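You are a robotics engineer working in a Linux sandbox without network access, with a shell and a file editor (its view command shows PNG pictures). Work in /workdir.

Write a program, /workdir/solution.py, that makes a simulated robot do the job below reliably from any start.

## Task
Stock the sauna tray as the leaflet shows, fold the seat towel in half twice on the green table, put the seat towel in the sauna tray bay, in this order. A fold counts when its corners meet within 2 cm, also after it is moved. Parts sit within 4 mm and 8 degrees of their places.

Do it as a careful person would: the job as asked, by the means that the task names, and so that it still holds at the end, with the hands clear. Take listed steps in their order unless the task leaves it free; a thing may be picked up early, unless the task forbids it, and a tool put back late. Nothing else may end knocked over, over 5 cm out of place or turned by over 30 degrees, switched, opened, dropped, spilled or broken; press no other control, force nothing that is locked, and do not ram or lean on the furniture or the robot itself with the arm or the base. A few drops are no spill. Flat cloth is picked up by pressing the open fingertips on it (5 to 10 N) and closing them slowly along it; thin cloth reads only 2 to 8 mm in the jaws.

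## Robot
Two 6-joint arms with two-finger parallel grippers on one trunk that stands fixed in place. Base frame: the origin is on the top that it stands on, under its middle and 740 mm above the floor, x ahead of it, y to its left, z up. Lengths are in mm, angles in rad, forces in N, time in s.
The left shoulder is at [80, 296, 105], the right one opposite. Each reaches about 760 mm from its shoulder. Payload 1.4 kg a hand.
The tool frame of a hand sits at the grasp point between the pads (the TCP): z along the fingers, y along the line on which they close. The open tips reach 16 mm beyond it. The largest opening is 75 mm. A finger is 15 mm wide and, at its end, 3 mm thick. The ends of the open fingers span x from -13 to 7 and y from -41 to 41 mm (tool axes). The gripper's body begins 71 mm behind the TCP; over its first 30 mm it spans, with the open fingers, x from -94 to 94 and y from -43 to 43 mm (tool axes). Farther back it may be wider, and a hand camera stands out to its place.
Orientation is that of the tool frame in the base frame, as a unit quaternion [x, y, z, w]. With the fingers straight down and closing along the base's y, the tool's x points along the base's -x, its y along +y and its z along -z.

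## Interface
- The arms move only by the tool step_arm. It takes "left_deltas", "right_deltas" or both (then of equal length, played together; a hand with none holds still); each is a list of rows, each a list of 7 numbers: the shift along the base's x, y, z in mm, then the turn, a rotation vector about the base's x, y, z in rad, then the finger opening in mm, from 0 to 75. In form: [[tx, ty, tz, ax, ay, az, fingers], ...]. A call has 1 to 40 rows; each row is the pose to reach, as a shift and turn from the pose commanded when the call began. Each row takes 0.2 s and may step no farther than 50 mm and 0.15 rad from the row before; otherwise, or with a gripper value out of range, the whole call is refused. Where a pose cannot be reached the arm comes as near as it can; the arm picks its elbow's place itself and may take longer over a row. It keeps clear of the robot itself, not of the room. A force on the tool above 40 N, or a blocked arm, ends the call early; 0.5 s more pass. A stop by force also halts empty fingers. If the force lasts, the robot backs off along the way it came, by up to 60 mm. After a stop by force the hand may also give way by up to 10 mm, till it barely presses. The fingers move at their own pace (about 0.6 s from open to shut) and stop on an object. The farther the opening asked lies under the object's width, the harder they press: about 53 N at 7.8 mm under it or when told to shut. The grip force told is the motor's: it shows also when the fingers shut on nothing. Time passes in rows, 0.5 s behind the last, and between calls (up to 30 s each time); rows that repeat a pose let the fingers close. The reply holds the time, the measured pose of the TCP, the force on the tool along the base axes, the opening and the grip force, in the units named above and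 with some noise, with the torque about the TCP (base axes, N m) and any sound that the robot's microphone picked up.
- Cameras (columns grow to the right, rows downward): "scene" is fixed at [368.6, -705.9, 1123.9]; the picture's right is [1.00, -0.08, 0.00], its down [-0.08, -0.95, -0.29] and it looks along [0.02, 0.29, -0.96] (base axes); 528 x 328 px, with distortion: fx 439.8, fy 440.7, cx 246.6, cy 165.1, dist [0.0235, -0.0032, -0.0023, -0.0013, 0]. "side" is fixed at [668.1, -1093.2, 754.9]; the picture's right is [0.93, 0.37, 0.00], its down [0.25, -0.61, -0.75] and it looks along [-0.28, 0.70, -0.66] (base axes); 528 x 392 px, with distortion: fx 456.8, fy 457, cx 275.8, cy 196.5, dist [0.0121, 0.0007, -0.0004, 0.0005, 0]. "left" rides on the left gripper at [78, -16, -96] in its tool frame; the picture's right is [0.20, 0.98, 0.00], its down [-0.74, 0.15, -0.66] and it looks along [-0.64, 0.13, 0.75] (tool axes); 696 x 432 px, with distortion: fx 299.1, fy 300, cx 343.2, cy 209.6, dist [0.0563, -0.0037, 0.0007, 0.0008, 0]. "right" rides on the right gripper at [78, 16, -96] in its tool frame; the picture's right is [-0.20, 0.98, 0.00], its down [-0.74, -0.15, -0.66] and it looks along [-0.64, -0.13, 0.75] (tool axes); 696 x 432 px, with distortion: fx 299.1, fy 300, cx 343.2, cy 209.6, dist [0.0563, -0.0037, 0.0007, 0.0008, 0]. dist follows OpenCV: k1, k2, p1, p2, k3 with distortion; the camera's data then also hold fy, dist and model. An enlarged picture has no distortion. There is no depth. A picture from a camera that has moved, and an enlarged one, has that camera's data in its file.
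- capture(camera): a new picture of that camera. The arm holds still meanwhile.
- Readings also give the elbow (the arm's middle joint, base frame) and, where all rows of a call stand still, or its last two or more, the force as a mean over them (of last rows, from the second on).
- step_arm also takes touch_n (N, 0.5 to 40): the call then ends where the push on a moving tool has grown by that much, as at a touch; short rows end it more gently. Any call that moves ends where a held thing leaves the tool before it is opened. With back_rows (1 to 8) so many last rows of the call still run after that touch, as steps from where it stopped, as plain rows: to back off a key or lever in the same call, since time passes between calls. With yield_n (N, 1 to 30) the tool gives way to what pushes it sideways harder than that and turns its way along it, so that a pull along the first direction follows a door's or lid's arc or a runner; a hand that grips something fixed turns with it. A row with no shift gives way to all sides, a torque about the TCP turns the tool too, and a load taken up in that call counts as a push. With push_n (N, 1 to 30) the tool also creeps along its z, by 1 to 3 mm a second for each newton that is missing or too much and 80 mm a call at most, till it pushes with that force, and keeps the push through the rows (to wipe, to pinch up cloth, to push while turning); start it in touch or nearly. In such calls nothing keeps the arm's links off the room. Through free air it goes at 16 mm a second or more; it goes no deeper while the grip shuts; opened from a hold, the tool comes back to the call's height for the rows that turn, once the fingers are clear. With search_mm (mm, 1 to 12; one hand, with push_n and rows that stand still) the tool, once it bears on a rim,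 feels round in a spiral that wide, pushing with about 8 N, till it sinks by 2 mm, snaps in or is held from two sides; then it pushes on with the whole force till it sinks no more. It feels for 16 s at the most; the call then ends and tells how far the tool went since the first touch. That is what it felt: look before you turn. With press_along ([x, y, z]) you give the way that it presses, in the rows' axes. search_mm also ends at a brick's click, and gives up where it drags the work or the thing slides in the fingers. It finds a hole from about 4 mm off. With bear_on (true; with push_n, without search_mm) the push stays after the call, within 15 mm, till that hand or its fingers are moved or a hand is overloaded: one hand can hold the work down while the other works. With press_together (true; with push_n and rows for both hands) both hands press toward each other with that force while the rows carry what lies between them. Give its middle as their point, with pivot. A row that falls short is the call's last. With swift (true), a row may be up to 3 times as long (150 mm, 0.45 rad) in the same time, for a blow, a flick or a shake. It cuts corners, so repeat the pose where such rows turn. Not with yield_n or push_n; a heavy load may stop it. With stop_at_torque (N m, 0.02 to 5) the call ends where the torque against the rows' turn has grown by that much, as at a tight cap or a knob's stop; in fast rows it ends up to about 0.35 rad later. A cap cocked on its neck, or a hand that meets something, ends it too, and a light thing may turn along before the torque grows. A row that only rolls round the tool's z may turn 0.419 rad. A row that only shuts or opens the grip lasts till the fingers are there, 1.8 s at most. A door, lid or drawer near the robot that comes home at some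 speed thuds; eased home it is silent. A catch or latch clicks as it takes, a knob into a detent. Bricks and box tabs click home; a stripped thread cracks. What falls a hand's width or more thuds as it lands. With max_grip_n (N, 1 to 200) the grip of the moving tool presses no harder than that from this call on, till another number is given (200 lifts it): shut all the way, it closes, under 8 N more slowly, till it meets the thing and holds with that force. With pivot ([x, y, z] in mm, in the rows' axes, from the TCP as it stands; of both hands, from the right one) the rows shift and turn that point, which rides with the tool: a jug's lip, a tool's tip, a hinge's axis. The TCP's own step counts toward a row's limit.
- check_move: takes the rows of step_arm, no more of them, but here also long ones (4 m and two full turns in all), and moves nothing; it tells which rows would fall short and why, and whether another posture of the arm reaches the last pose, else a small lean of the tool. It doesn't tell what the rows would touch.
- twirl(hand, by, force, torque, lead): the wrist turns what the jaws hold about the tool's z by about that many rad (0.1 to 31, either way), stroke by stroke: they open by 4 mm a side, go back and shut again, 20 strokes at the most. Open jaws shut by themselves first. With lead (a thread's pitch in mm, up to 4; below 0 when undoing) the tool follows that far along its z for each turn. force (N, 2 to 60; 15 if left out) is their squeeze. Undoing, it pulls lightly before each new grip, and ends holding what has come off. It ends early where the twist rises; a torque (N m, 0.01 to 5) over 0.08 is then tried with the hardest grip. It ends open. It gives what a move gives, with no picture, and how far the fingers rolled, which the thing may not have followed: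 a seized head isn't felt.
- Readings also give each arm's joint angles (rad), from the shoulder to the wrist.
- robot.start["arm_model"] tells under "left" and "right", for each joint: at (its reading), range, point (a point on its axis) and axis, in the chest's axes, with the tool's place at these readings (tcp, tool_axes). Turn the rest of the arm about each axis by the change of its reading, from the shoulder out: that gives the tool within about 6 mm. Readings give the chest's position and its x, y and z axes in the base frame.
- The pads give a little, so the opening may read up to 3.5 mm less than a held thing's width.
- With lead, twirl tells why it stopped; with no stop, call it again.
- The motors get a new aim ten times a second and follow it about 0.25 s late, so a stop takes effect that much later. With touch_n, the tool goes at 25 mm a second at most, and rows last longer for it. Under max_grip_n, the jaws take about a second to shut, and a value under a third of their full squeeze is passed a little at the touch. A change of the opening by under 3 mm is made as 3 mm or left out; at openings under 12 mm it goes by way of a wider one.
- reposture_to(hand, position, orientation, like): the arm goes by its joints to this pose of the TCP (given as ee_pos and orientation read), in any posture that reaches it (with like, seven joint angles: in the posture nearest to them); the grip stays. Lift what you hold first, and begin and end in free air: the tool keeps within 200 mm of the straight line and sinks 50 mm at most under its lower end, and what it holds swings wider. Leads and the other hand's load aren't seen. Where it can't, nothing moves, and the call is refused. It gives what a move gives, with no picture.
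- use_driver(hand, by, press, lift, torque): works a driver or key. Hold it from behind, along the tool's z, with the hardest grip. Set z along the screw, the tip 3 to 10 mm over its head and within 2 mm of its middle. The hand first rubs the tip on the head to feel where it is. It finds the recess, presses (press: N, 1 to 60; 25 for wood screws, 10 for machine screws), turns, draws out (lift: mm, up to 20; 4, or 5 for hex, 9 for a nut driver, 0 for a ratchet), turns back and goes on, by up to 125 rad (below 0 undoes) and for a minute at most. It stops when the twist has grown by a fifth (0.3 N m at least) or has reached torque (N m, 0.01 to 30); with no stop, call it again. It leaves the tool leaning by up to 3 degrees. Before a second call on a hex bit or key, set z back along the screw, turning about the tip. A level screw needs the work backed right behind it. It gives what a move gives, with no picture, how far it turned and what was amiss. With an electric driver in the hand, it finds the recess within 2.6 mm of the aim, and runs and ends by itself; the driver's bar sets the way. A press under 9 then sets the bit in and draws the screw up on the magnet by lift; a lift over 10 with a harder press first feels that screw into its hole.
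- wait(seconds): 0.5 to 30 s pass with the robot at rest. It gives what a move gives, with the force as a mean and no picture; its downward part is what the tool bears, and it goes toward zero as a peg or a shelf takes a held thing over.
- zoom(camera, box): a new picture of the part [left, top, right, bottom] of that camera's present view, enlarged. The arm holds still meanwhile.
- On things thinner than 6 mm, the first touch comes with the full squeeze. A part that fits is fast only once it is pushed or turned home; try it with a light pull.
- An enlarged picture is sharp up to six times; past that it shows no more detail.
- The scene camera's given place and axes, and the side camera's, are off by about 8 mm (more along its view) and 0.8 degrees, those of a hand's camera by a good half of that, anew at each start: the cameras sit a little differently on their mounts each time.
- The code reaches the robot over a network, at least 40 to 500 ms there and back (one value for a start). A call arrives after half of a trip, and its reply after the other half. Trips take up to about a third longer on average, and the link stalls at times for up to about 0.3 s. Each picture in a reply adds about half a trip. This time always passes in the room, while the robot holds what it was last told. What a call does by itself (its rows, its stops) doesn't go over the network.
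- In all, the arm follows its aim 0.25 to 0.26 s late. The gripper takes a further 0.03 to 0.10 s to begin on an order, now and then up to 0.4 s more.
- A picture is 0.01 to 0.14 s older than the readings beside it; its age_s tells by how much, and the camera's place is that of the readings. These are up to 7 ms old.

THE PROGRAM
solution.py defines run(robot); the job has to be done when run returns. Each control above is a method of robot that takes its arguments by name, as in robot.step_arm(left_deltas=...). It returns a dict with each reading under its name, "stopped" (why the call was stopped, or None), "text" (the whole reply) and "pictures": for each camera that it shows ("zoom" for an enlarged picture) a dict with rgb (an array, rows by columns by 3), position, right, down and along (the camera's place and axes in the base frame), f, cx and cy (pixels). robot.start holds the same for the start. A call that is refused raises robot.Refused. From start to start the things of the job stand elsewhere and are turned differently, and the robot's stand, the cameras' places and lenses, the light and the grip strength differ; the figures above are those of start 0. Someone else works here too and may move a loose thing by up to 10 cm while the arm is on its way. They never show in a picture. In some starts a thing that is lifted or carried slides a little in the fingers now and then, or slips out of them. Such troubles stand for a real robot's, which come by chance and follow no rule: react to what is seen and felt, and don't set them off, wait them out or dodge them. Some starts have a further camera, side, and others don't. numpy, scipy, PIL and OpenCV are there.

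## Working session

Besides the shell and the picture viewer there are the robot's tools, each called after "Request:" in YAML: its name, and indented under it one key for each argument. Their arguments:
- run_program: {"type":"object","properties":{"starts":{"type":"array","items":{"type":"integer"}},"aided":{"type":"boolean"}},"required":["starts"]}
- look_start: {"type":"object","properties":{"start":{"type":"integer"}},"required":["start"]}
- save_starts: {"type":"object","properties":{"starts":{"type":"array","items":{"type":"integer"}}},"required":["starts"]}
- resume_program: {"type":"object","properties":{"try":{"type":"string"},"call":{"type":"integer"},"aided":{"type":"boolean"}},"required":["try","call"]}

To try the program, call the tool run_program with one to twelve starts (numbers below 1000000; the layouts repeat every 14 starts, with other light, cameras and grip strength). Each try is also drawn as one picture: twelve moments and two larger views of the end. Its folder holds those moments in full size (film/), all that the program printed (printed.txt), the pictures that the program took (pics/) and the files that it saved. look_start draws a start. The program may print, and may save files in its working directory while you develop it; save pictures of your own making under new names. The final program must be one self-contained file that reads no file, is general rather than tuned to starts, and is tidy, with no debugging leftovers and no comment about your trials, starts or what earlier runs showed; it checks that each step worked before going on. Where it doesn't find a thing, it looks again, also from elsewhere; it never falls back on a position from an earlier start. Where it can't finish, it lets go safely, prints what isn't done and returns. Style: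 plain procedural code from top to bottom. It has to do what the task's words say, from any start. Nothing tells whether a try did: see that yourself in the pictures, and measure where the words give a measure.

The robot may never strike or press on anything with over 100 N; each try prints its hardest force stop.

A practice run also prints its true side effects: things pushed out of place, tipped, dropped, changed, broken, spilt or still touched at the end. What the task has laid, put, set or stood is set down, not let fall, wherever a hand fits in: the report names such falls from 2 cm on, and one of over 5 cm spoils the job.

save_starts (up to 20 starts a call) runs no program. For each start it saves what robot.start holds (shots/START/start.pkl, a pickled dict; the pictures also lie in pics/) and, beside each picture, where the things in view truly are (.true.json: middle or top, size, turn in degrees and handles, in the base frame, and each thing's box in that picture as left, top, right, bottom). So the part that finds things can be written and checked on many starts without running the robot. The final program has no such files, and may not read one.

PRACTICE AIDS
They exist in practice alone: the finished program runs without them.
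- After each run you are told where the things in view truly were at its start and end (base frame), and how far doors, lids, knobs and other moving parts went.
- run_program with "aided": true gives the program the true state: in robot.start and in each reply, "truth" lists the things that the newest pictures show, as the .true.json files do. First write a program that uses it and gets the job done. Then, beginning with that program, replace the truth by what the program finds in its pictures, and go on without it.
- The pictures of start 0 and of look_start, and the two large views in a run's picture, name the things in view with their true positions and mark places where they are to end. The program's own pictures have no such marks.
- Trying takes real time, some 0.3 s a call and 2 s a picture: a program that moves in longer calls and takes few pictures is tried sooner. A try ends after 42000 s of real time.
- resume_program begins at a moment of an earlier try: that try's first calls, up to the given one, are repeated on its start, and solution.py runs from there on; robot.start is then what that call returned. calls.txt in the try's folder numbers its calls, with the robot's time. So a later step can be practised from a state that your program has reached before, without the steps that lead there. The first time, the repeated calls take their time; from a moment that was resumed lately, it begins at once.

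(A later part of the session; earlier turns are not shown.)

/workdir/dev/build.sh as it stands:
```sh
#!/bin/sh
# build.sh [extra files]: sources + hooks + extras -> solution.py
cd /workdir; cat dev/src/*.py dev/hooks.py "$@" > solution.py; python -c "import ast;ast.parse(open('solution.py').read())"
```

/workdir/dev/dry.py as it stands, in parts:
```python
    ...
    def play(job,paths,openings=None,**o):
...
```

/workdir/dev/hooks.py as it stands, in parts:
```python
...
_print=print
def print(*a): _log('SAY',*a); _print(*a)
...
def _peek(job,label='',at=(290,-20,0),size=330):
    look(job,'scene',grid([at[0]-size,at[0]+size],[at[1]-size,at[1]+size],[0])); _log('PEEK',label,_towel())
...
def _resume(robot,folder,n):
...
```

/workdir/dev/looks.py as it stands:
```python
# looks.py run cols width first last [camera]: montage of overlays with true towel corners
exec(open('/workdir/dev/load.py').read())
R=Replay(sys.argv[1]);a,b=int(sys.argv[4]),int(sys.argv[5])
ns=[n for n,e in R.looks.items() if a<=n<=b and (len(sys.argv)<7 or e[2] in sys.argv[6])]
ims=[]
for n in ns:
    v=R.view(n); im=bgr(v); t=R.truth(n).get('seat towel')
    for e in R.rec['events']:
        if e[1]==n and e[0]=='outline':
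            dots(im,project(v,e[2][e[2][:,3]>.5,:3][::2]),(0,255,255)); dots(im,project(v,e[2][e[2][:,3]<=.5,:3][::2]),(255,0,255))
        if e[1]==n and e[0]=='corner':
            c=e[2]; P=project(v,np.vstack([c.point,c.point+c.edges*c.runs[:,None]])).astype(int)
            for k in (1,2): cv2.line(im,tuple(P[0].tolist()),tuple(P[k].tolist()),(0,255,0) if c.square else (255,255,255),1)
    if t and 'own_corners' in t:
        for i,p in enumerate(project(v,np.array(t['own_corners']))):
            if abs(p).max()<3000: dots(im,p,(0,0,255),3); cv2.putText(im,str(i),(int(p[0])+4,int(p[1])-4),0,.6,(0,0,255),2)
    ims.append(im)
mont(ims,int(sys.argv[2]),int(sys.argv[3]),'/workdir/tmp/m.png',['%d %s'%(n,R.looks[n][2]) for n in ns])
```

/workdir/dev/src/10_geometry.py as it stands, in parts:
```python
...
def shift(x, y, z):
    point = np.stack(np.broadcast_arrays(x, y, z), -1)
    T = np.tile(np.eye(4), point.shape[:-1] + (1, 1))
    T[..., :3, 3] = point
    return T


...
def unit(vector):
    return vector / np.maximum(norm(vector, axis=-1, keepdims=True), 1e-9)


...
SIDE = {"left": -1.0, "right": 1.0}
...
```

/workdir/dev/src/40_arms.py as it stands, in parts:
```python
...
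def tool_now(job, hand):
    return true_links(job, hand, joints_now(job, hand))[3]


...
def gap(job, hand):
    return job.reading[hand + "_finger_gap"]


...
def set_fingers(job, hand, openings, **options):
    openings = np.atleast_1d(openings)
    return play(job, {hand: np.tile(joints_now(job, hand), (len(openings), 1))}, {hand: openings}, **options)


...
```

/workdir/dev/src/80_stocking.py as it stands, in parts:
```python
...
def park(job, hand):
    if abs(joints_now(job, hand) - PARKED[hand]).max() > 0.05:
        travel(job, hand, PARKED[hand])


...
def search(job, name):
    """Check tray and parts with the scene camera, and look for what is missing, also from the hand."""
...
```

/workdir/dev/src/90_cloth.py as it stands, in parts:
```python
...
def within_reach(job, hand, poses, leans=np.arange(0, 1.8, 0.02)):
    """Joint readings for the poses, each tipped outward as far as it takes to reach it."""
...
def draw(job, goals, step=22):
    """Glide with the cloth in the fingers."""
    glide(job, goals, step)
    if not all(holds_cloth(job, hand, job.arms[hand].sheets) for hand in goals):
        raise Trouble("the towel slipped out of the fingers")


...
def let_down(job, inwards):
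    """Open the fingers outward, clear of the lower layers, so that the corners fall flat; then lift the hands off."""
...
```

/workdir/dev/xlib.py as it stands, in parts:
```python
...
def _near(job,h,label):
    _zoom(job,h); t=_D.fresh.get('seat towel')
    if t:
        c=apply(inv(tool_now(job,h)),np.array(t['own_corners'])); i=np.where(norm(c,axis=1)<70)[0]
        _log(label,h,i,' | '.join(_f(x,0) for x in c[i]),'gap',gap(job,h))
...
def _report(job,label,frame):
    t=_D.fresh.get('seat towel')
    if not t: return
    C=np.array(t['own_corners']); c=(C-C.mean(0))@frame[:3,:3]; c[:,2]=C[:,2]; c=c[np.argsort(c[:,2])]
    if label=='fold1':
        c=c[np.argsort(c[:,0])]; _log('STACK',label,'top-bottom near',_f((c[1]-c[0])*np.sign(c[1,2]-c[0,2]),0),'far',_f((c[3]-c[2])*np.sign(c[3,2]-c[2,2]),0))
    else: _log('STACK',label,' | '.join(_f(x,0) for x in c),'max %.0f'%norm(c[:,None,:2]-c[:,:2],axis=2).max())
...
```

View /workdir/tmp/a.png

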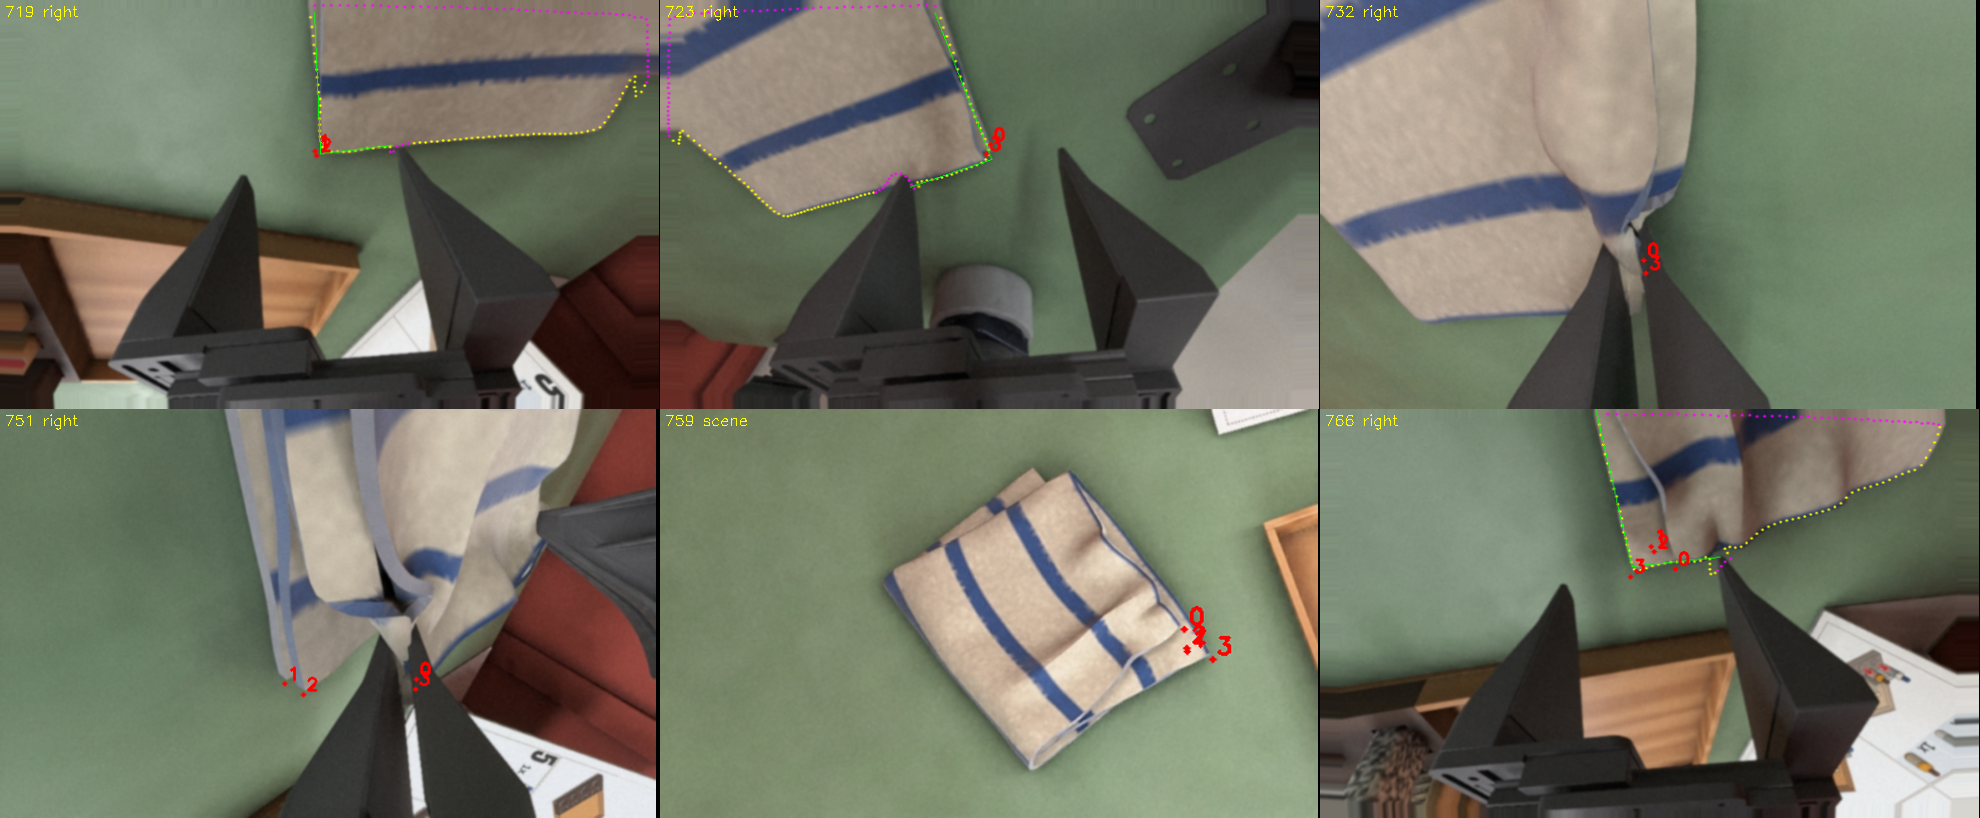

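```bash
cd /workdir && sed -n '748,753p' runs/066_start136/calls.txt | cut -c1-150; sed -n '/^74[4-9] /p;/^75[0-4] /p' runs/066_start136/log.txt | cut -c1-130
cat >> dev/xlib.py <<'E'

def _auto(robot):
    """Find the try and call that this run resumes."""
    import glob,os
    for d in sorted(glob.glob('/workdir/runs/*/rec.pkl'))[::-1]:
        name=d.split('/')[-2]
        if name[:3]<'066': break
        if not any(abs(float(l.split()[1][1:])-robot.start['t'])<40 and ' '.join('%.0f'%v for v in robot.start['right_ee_pos'])[:3] in l for l in open(d[:-7]+'log.txt') if ' step ' in l): continue
        rec=_pk.load(open(d,'rb'))
        if rec['calls'][0][0]=='old': continue
        best=min(((sum(norm(np.subtract(c[2][k],robot.start[k])) for k in ('left_ee_pos','right_ee_pos','t')),i+1) for i,c in enumerate(rec['calls']) if 'left_ee_pos' in c[2]))
        if best[0]<12:
            del rec; _print('resuming',name,best); return _resume(robot,name,best[1])
    raise SystemError('no match')
E
cat > dev/x9.py <<'E'

def _main(robot):
    job=_auto(robot); job.folds=2
    out=unit((tool_now(job,'right')-tool_now(job,'left'))[:3,3]*[1,1,0])
    _near(job,'right','BEFORE')
    set_fingers(job,'right',[0,0],max_grip_n=2)
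    for k in range(3):
        play(job,{'right':within_reach(job,'right',shift(*np.outer(out,np.arange(1,5)*5))@tool_now(job,'right'))},max_grip_n=2)
        _near(job,'right','MILK')
    _peek(job,at=(390,-160,0),size=130); _report(job,'milked',job.bench)
    let_down(job,{'right':-out,'left':out})
    for h in SIDE: park(job,h)
    _peek(job,at=(390,-160,0),size=130); _report(job,'fold2',job.bench)
E
sh dev/build.sh dev/xlib.py dev/x9.py
```

```text
748 1582.6 s step_arm
749 1586.1 s step_arm
750 1590.7 s step_arm
751 1591.0 s zoom
752 1593.0 s step_arm
753 1595.5 s step_arm
744 t1565 TOOK left []  gap 4.3
745 t1570   step l 20 d 89.7 -26.0 92.6 at 289 6 111 F -1 -1 -2 gap 3.8 44.5  
745 t1570   step r 20 d 79.0 -38.8 86.1 at 247 -146 102 F -0 1 -1 gap 7.0 33.5  
746 t1575   step l 20 d 75.6 -44.0 11.4 at 366 -38 122 F -2 1 -1 gap 3.8 44.0  
746 t1575   step r 20 d 61.0 -33.3 11.5 at 310 -181 115 F 0 0 -2 gap 6.4 30.4  
747 t1578   step l 10 d 25.4 -18.8 -8.0 at 391 -56 114 F 1 -1 0 gap 3.8 42.3  
747 t1578   step r 10 d 15.9 -13.9 -7.6 at 326 -196 105 F -1 1 -1 gap 6.2 29.8  
748 t1583   step l 15 d 28.9 -16.0 -13.3 at 418 -76 103 F -2 1 -0 gap 3.7 42.8  
748 t1583   step r 15 d 31.9 -14.7 -15.4 at 356 -210 92 F 1 3 0 gap 6.2 29.6  
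749 t1586   step l 13 d 58.2 -19.6 -40.5 at 471 -95 61 F -2 -1 0 gap 3.7 43.2  
749 t1586   step r 13 d 56.9 -24.1 -41.1 at 411 -233 50 F 0 2 -0 gap 6.2 29.3  
750 t1591   step l 18 d 4.3 0.1 -11.5 at 478 -97 49 F 3 -4 0 gap 3.7 43.2  
750 t1591   step r 18 d 2.5 -1.9 -12.3 at 415 -234 39 F -0 2 1 gap 6.2 29.1  
751 t1591 GRIP right [0 1 2 3] -18 2 10 | -7 -46 6 | -10 -39 2 | -18 2 5 gap 6.2
751 t1591 LET_DOWN
752 t1593   step l 4 d 17.9 7.9 7.7 at 499 -84 54 F 2 -1 0 gap 43.6 0.1  
752 t1593   step r 4 d 0.7 -13.4 17.9 at 414 -249 53 F 2 0 -1 gap 44.2 0.1  
753 t1596   step l 7 d -6.2 26.0 61.1 at 492 -57 116 F -2 0 0 gap 43.6 0.0  
753 t1596   step r 7 d -22.5 -30.8 55.0 at 393 -279 108 F -0 0 -1 gap 44.2 0.1  
753 t1596 INSPECT_FOLD
754 t1600   step l 16 d -325.8 258.8 169.4 at 168 200 287 F 0 0 -0 gap 43.6 0.0  
```

Request:
resume_program:
  try: "066_start136"
  call: 750
  aided: true

```text
start 136: the program ran to its end; ended at 1621 s after 20 calls; force stops 0; side effects: none; picture: runs/067_start136/film.png
truly, at the start (base frame, mm): tar shampoo bottle middle [376.0, -264.0, 57.0], turned 66.0 degrees; lotion bottle middle [357.0, -399.0, 52.0], turned -63.0 degrees; birch scent bottle middle [216.0, -346.0, 49.0], turned -41.0 degrees; sauna honey bottle middle [273.0, -443.0, 40.0], turned 39.0 degrees; tar soap bar middle [231.0, -405.0, 35.0], turned 30.0 degrees; sauna sand timer middle [463.0, -269.0, 9.0], turned -42.0 degrees; nail brush middle [391.0, -353.0, 43.0], turned 93.0 degrees; pumice stone middle [172.0, -389.0, 38.0], turned 58.0 degrees; seat towel middle [230.0, -118.0, 22.0], its own corners [[203.0, -99.0, 3.0], [110.0, -88.0, 5.0], [171.0, -218.0, 5.0], [370.0, -20.0, 3.0]], 29% lying open; green table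 top [375.0, -191.0, 0.0], turned -45.0 degrees; sauna tray bay top [541.0, -463.0, 5.0], turned -45.0 degrees; sauna tray middle [502.0, -502.0, 15.0], turned -45.0 degrees
truly, at the end (base frame, mm): tar shampoo bottle middle [466.0, -675.0, 63.0], turned 35.0 degrees; lotion bottle middle [331.0, -538.0, 58.0], turned -93.0 degrees; birch scent bottle middle [421.0, -631.0, 55.0], turned 21.0 degrees; sauna honey bottle middle [375.0, -584.0, 46.0], turned 54.0 degrees; tar soap bar middle [505.0, -628.0, 41.0], turned -45.0 degrees; sauna sand timer middle [458.0, -582.0, 71.0], turned -46.0 degrees; nail brush middle [419.0, -541.0, 49.0], turned -45.0 degrees; pumice stone middle [372.0, -496.0, 44.0], turned 135.0 degrees; seat towel middle [389.0, -177.0, 12.0], its own corners [[388.0, -306.0, 16.0], [418.0, -277.0, 3.0], [419.0, -276.0, 9.0], [387.0, -322.0, 8.0]], 29% lying open; green table top [375.0, -191.0, 0.0], turned -45.0 degrees; sauna tray bay top [541.0, -463.0, 5.0], turned -45.0 degrees
resuming 066_start136 (np.float64(0.44494897427837254), 750)
770 t1620 END cpu 1 rss 194 8
```

```bash
cd /workdir; cut -c1-150 runs/067_start136/log.txt | head -40; python dev/looks.py 067_start136 3 660 750 800 && cp tmp/m.png tmp/a.png
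```

```text
755 t1594 BEFORE right [0 1 2 3] -18 2 10 | -7 -46 6 | -10 -39 2 | -18 2 5 gap 6.2
756 t1596   step r 2 d 0.0 0.0 0.0 at 414 -234 39 F 1 2 1 gap 6.2 28.9 {'max_grip_n': 2} 
757 t1598   step r 4 d -9.1 -17.4 0.4 at 407 -248 42 F 3 4 -0 gap 6.2 29.1 {'max_grip_n': 2} 
758 t1598 MILK right [0 1 2 3] -17 4 10 | -8 -39 19 | -10 -33 15 | -18 3 6 gap 6.2
759 t1600   step r 4 d -9.1 -17.4 0.4 at 398 -262 46 F 4 9 -1 gap 6.2 29.4 {'max_grip_n': 2} 
760 t1600 MILK right [0 1 2 3] -16 4 11 | -10 -38 29 | -13 -31 26 | -17 3 5 gap 6.2
761 t1603   step r 4 d -9.0 -17.4 0.5 at 390 -276 52 F 4 13 1 gap 6.2 29.3 {'max_grip_n': 2} 
762 t1603 MILK right [0 1 2 3] -17 5 12 | -11 -39 38 | -15 -33 35 | -17 5 5 gap 6.2
763 t1603 PEEK  TRUE 407 -268 53 | 418 -276 3 | 419 -275 11 | 404 -273 56 open 0.25
763 t1603 STACK milked 7 -0 3 | 7 1 11 | -7 2 53 | -7 -3 56 max 15
764 t1603 GRIP right [0 1 2 3] -17 5 12 | -11 -39 38 | -15 -33 35 | -17 5 5 gap 6.2
764 t1603 LET_DOWN
765 t1606   step l 4 d 18.1 6.2 9.0 at 498 -86 59 F -3 1 -1 gap 43.9 0.1  
765 t1606   step r 4 d 1.5 -12.4 18.8 at 388 -299 58 F -0 -0 0 gap 44.2 0.1  
766 t1609   step l 7 d -16.6 7.6 64.1 at 483 -78 123 F -2 0 -1 gap 43.9 0.0  
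766 t1609   step r 7 d -19.3 -23.4 60.7 at 369 -324 117 F -1 1 -0 gap 44.2 0.0  
767 t1613   step l 16 d -317.2 278.9 161.7 at 166 198 281 F 1 1 1 gap 43.9 0.0  
768 t1618   step r 20 d -395.0 -321.2 119.3 at -24 -648 239 F 1 1 -1 gap 44.2 0.0  
769 t1620   step r 7 d -143.8 93.3 92.6 at -170 -551 330 F -0 -0 -1 gap 44.2 0.0  
770 t1620 PEEK  TRUE 388 -306 16 | 418 -277 3 | 419 -276 9 | 387 -322 8 open 0.29
770 t1620 STACK fold2 6 23 3 | -3 -31 8 | 6 24 9 | -9 -16 16 max 56
770 t1620 END cpu 1 rss 194 8
```

View /workdir/tmp/a.png

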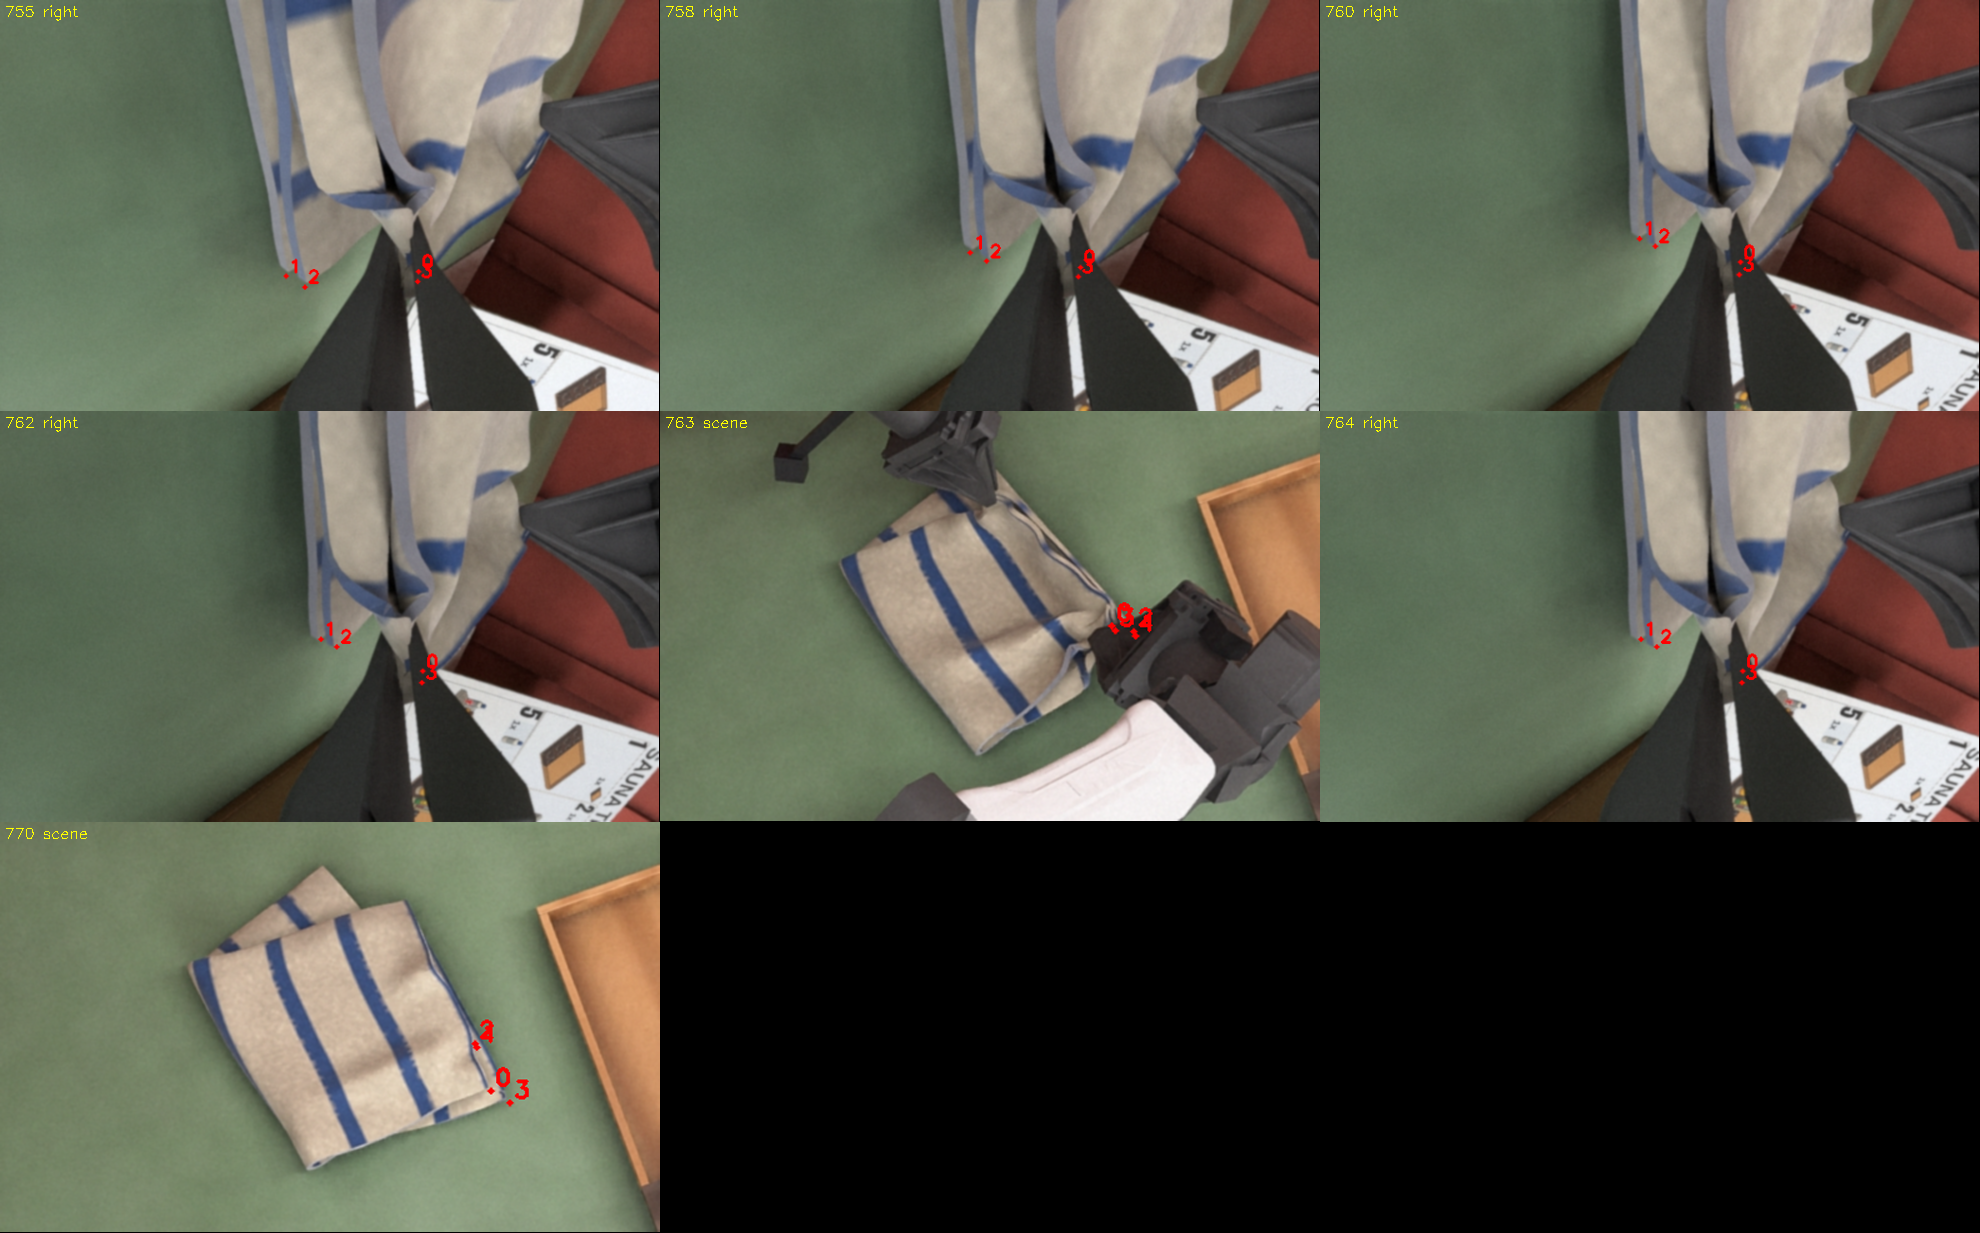

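```bash
cd /workdir && ls -l --time-style=full-iso runs/067_start136/log.txt | cut -c30-80; cat > dev/x9.py <<'E'

def _main(robot):
    job=_auto(robot); job.folds=2
    out=unit((tool_now(job,'right')-tool_now(job,'left'))[:3,3]*[1,1,0])
    draw(job,{h:[shift(*-13*out)@tool_now(job,h)] for h in SIDE},5)
    set_fingers(job,'right',[gap(job,'right')+2]*2)
    for k in range(3):
        play(job,{'right':within_reach(job,'right',shift(*np.outer(out,np.arange(1,5)*5))@tool_now(job,'right'))})
        _near(job,'right','MILK')
    _peek(job,at=(390,-160,0),size=130); _report(job,'milked',job.bench)
    let_down(job,{'right':-out,'left':out})
    for h in SIDE: park(job,h)
    _peek(job,at=(390,-160,0),size=130); _report(job,'fold2',job.bench)
E
sh dev/build.sh dev/xlib.py dev/x9.py
```

```text
 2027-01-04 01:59:37.951946222 +0000 runs/067_start
```

Request:
resume_program:
  try: "066_start136"
  call: 750
  aided: true

```text
start 136: the program ran to its end; ended at 1623 s after 19 calls; force stops 0; side effects: none; picture: runs/068_start136/film.png
truly, at the start (base frame, mm): tar shampoo bottle middle [376.0, -264.0, 57.0], turned 66.0 degrees; lotion bottle middle [357.0, -399.0, 52.0], turned -63.0 degrees; birch scent bottle middle [216.0, -346.0, 49.0], turned -41.0 degrees; sauna honey bottle middle [273.0, -443.0, 40.0], turned 39.0 degrees; tar soap bar middle [231.0, -405.0, 35.0], turned 30.0 degrees; sauna sand timer middle [463.0, -269.0, 9.0], turned -42.0 degrees; nail brush middle [391.0, -353.0, 43.0], turned 93.0 degrees; pumice stone middle [172.0, -389.0, 38.0], turned 58.0 degrees; seat towel middle [230.0, -118.0, 22.0], its own corners [[203.0, -99.0, 3.0], [110.0, -88.0, 5.0], [171.0, -218.0, 5.0], [370.0, -20.0, 3.0]],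 29% lying open; green table top [375.0, -191.0, 0.0], turned -45.0 degrees; sauna tray bay top [541.0, -463.0, 5.0], turned -45.0 degrees; sauna tray middle [502.0, -502.0, 15.0], turned -45.0 degrees
truly, at the end (base frame, mm): tar shampoo bottle middle [466.0, -675.0, 63.0], turned 35.0 degrees; lotion bottle middle [331.0, -538.0, 58.0], turned -93.0 degrees; birch scent bottle middle [421.0, -631.0, 55.0], turned 21.0 degrees; sauna honey bottle middle [375.0, -584.0, 46.0], turned 54.0 degrees; tar soap bar middle [505.0, -628.0, 41.0], turned -45.0 degrees; sauna sand timer middle [458.0, -582.0, 71.0], turned -46.0 degrees; nail brush middle [419.0, -541.0, 49.0], turned -45.0 degrees; pumice stone middle [372.0, -496.0, 44.0], turned 135.0 degrees; seat towel middle [397.0, -151.0, 12.0], its own corners [[413.0, -275.0, 20.0], [430.0, -258.0, 3.0], [430.0, -257.0, 9.0], [431.0, -276.0, 14.0]], 28% lying open; green table top [375.0, -191.0, 0.0], turned -45.0 degrees; sauna tray bay top [541.0, -463.0, 5.0], turned -45.0 degrees
resuming 066_start136 (np.float64(0.44494897427837254), 750)
769 t1622 END cpu 1 rss 195 8
```

```bash
cd /workdir; cut -c1-150 runs/068_start136/log.txt | head -40; python dev/looks.py 068_start136 3 600 750 800 && cp tmp/m.png tmp/a.png
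```

```text
755 t1596   step l 3 d 5.9 11.6 -0.0 at 482 -86 49 F 3 -4 0 gap 3.7 43.6  
755 t1596   step r 3 d 5.9 11.3 -0.2 at 420 -225 38 F -1 2 1 gap 6.2 28.8  
756 t1598   step r 2 d 0.0 0.0 0.0 at 420 -225 38 F 0 -0 -0 gap 7.4 10.8  
757 t1600   step r 4 d -9.1 -17.4 0.4 at 413 -239 41 F 2 5 -1 gap 8.4 5.8  
758 t1600 MILK right [0 1 2 3] -19 5 11 | -12 -43 17 | -15 -36 13 | -17 3 4 gap 8.4
759 t1603   step r 4 d -9.1 -17.4 0.4 at 404 -253 43 F -0 1 1 gap 7.6 1.9  stopped in row 4 (right hand): the held thing left the tool; the commanded 
760 t1603 MILK right [0 1 2 3] -26 12 8 | -15 -34 32 | -18 -27 28 | -19 2 4 gap 7.6
761 t1605   step r 4 d -9.0 -17.4 0.4 at 396 -270 45 F -1 1 -0 gap 7.3 0.2  
762 t1605 MILK right [0 1 2 3] -21 -6 18 | -17 -24 48 | -19 -20 45 | -28 -28 29 gap 7.3
763 t1605 PEEK  TRUE 419 -267 35 | 431 -257 3 | 431 -257 9 | 432 -276 15 open 0.28
763 t1605 STACK milked -1 8 3 | -1 8 9 | 8 -9 15 | -7 -6 35 max 19
763 t1605 LET_DOWN
764 t1608   step l 4 d 17.9 7.1 8.5 at 495 -82 57 F 3 -0 -0 gap 44.4 0.0  
764 t1608   step r 4 d 0.9 -12.9 18.4 at 394 -285 59 F 1 0 -1 gap 44.2 0.0  
765 t1611   step l 7 d -3.8 26.5 62.7 at 494 -56 121 F -1 -1 -1 gap 44.4 0.1  
765 t1611   step r 7 d -22.1 -30.3 52.8 at 374 -316 112 F -0 1 -0 gap 44.2 0.0  
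766 t1615   step l 16 d -326.8 256.6 164.6 at 166 200 292 F 0 0 1 gap 44.4 0.0  
767 t1620   step r 20 d -396.1 -333.3 124.8 at -22 -650 237 F -0 -0 -1 gap 44.2 0.0  
768 t1622   step r 7 d -145.3 95.0 94.6 at -166 -554 330 F 0 -0 -0 gap 44.2 0.2  
769 t1622 PEEK  TRUE 413 -275 20 | 430 -258 3 | 430 -257 9 | 431 -276 14 open 0.28
769 t1622 STACK fold2 -0 9 3 | -0 10 9 | 9 -6 14 | -8 -13 20 max 25
769 t1622 END cpu 1 rss 195 8
```

View /workdir/tmp/a.png

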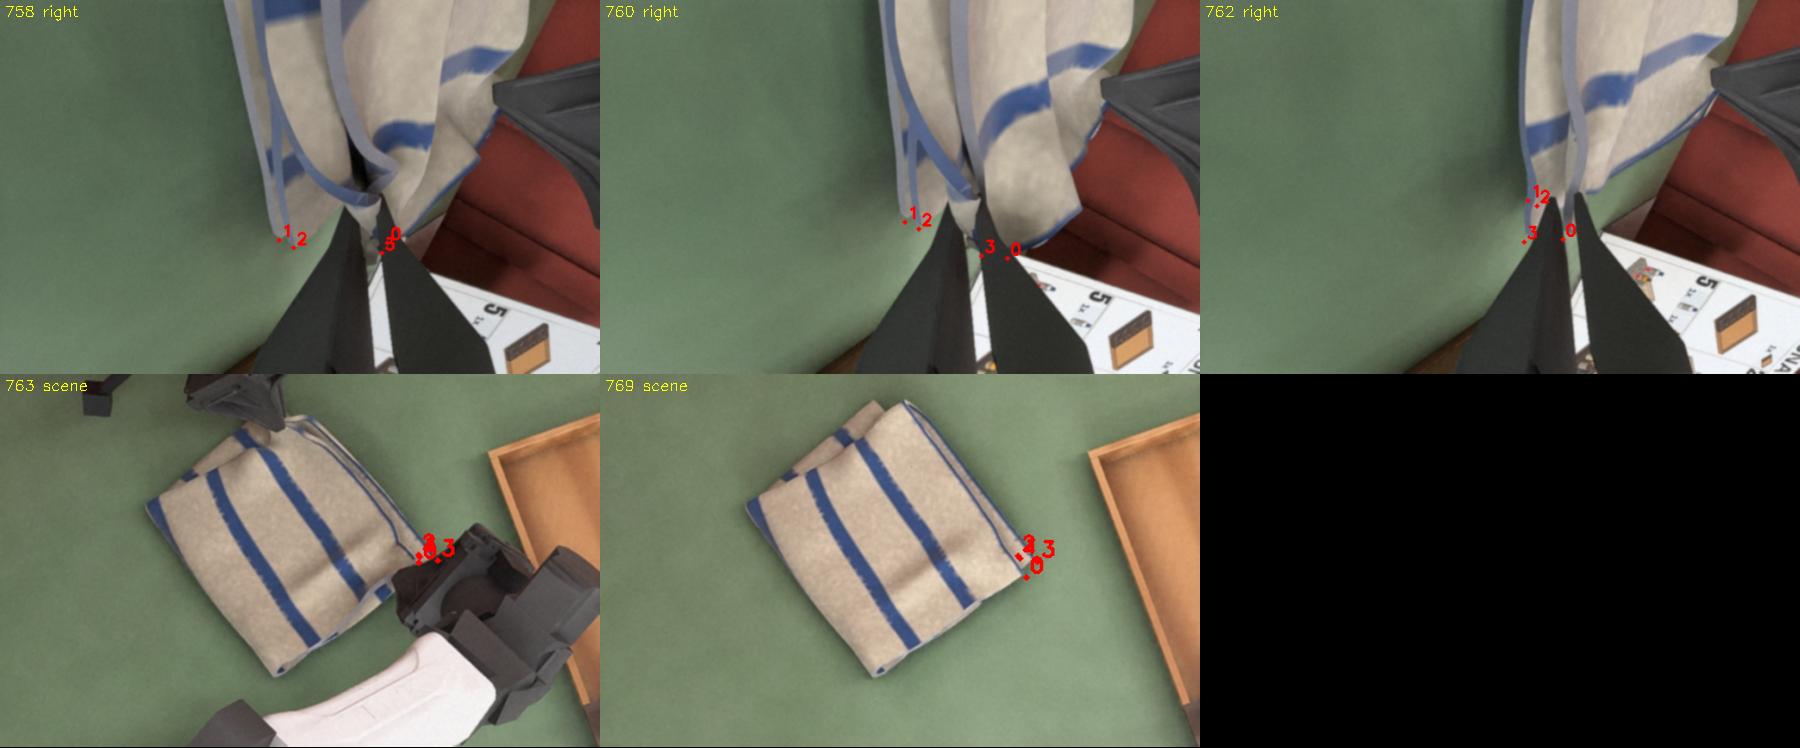

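```bash
cd /workdir && cat > dev/t95.py <<'E'
# first-fold statistics: sighting errors (bench frame) of picked and lower corners, result
import sys,glob,re,numpy as np
c,s=np.cos(-0.44),np.sin(-0.44); B=np.array([[c,s],[-s,c]])
for f in sorted(sum([glob.glob('/workdir/runs/%s_*/log.txt'%a) for a in sys.argv[1:]],[])):
    out=None
    for l in open(f):
        if 'FIRST_FOLD' in l: out=[l.split()[0]]; low={}; cam=None; closer=False
        if out is None: continue
        if 'CLOSER' in l: closer=True
        m=re.search(r' outline ([lr])',l)
        if m: cam=m[1]; k=0
        m=re.search(r'corner .* (square|BLUNT).* err (\S+) (\S+) (\S+)',l)
        if m:
            e=B@[float(m[2]),float(m[3])]; t='%3.0f %3.0f z%2.0f'%(*e,5-float(m[4]))
            if closer: out.append('pick'+cam+' '+t); closer=False
            else:
                if m[1]=='square' and k=='lr'.index(cam): low[cam]=t
                k+=1
        if 'INSPECT_FOLD' in l: out.append(str(low)); low={}
        if 'STACK fold1' in l or 'SAY' in l:
            print(f.split('/')[-2][:3],f.split('/')[-2][9:],' | '.join(out),low or '',l.split(None,4)[-1].strip()[:50].replace('top-bottom','')); out=None
E
python dev/t95.py 065 066 | cut -c1-170
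```

```text
065 116 430 | pickl   2  -7 z 5 | pickr  -0   0 z 3 | {'l': ' -4  -7 z10', 'r': '  2  -3 z 3'}   near -1 14 7 far -1 5 6
065 122 335 | pickl  -3   7 z 3 | pickr  -1   5 z 3 | {'l': ' -3   0 z11', 'r': ' -3   3 z 3'}   near 1 7 6 far -1 7 6
065 123 325 | pickl  -4   0 z 5 | pickr  -2   0 z 3 | {'l': ' -1  -4 z11', 'r': ' -1  -1 z 3'}   near 2 10 4 far -1 6 6
066 132 382 | pickl  -2   3 z 3 | pickr  -2   1 z 3 {'l': ' -4  -8 z 9', 'r': '  1  -2 z 3'} again: the arms would meet.
066 132 478 | pickl  -0   1 z 3 | pickr  -2  -3 z 3 {'l': ' -1  -3 z 5', 'r': ' -2  -2 z 3'} again: the arms would meet.
066 132 572 | pickl  -2   3 z 3 | pickr  -3   0 z 3 {'l': ' -2  -5 z 5', 'r': ' -1  -0 z 7'} again: the arms would meet.
066 132 838 | pickl  -4   4 z 5 | pickr  -2  -1 z 3 {'l': ' -2  -5 z 7', 'r': ' -1  -1 z 3'} because the arms would meet. Not done: the towel i
066 133 339 | pickl   1  -2 z 3 | pickr  -0   1 z 3 {'l': '  1  -4 z 3', 'r': '  3   2 z 3'} again: the arms would meet.
066 133 431 | pickl   2  -3 z 3 | pickr  -2   2 z 3 {'l': '  2  -4 z 3', 'r': '  2   2 z 3'} again: the arms would meet.
066 133 522 | pickl   0  -0 z 3 | pickr  -1   1 z 3 {'l': ' -2  -2 z 3', 'r': '  1   0 z 4'} again: the arms would meet.
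066 134 514 | pickl  -0   1 z 5 | pickr  -1   3 z 3 {'l': ' -2  -4 z 9', 'r': '  1  -1 z 3'} again: the arms would meet.
066 134 650 | pickl  -1   2 z 5 | pickr  -2   1 z 3 | {'l': '  1  -5 z 3', 'r': ' -1  -1 z 3'}   near 5 3 13 far -1 2 8
066 134 1122 | pickl   0   2 z 3 | pickr   1  -1 z 5 | {'l': ' -1  -2 z 6', 'r': '  2  -1 z 5'}   near -0 12 6 far -4 0 6
066 135 404 | pickl  -1   6 z 3 | pickr  -0   6 z 3 {'l': ' -3   4 z 3', 'r': '  1   2 z 3'} again: the arms would meet.
066 135 494 | pickl   0   8 z 3 | pickr   2   4 z 3 {'l': ' -1   5 z 3', 'r': ' -0   2 z 3'} again: the arms would meet.
066 135 586 | pickl  -1   7 z 3 | pickr  -1   3 z 3 {'l': ' -2   4 z 3', 'r': ' -2   0 z 3'} again: the arms would meet.
066 136 441 | pickl  -5   2 z 3 | pickr  -3   5 z 3 {'l': ' -7  -5 z10', 'r': ' -3   3 z 3'} again: the arms would meet.
066 136 529 | pickl  -5   4 z 3 | pickr  -3   3 z 3 {'l': ' -6   0 z 3', 'r': ' -0   4 z 3'} again: the arms would meet.
066 136 671 | pickl  -4   4 z 3 | pickr   1  -0 z15 | {'l': ' -5  -2 z 4', 'r': ' -1   2 z 3'}   near -3 3 6 far -1 0 8
066 137 449 | pickl   2   1 z 3 | pickr  -0  -1 z 3 {'l': '  1  -4 z 8', 'r': '  0  -2 z 3'} again: the arms would meet.
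066 137 548 | pickl   3  -1 z 3 | pickr   1  -6 z 3 {'l': '  1  -3 z 7', 'r': '  3  -2 z 4'} again: the arms would meet.
066 137 640 | pickl   2   2 z 3 | pickr   0  -2 z 3 {'l': '  2  -3 z 6', 'r': ' -1  -3 z 3'} again: the arms would meet.
066 137 736 | pickl   2   2 z 3 | pickr   1  -3 z 3 {'l': '  3  -4 z 6', 'r': '  1  -3 z 3'} because the arms would meet. Not done: the towel i
066 138 515 | pickl  -2  -0 z 3 | pickr   1  -3 z 3 {'l': ' -4  -4 z 3', 'r': '  0  -3 z 6'} again: the arms would meet.
066 138 611 | pickl  -4  -1 z 3 | pickr  -2  -2 z 3 {'l': ' -3  -1 z 3', 'r': ' -2  -5 z 3'} again: the arms would meet.
066 138 703 | pickl  -3  -2 z 3 | pickr  -2  -1 z 3 {'l': ' -5  -2 z 3', 'r': ' -0  -4 z 9'} again: the arms would meet.
066 139 376 | pickl   2   2 z 3 | pickr  -1   2 z 3 {'l': ' -2  -2 z 4', 'r': '  2  -3 z 3'} again: the arms would meet.
066 139 470 | pickl   1   5 z 3 | pickr  -1  -1 z 3 {'l': ' -2  -2 z 4', 'r': '  3  -1 z 3'} again: the arms would meet.
066 139 946 | pickl -87 -98 z 4 | pickl -89 -97 z 4 | pickl -103 -80 z 4 | pickr -33 -56 z 4  because the towel's lower corners do not lie flat.
066 140 430 | pickl  -0  -2 z10 | pickr   0  -3 z 3 | {'l': ' -1  -7 z 3', 'r': '  0  -4 z 4'}   near -1 -0 15 far -1 0 9
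066 141 409 | pickl  -2  -1 z 3 | pickr   2   5 z 3 {'l': ' -0  -8 z 7', 'r': '  1  -1 z 3'} again: the arms would meet.
066 141 507 | pickl  -0   0 z 3 | pickr   2   2 z 3 {'l': ' -1  -7 z 4', 'r': '  0  -0 z 7'} again: the arms would meet.
066 141 606 | pickl   0  -2 z 3 | pickr   2   1 z 3 {'l': ' -0  -6 z 5', 'r': ' -0  -2 z 3'} again: the arms would meet.
066 141 781 | pickl  -2  -1 z 3 | pickr   1   3 z 3 {'l': '  0  -6 z 6', 'r': '  0  -0 z 3'} because the arms would meet. Not done: the towel i
066 142 353 | pickl  -5   1 z 6 | pickr  -2  -0 z 3 {'l': ' -5  -6 z 8', 'r': ' -2  -3 z 3'} again: the arms would meet.
066 142 947 | pickl  -5   3 z 7 | pickr  -2  -0 z 3 | {'l': ' -4 -11 z 4', 'r': ' -2  -0 z 3'}   near 4 -3 15 far 0 0 9
```

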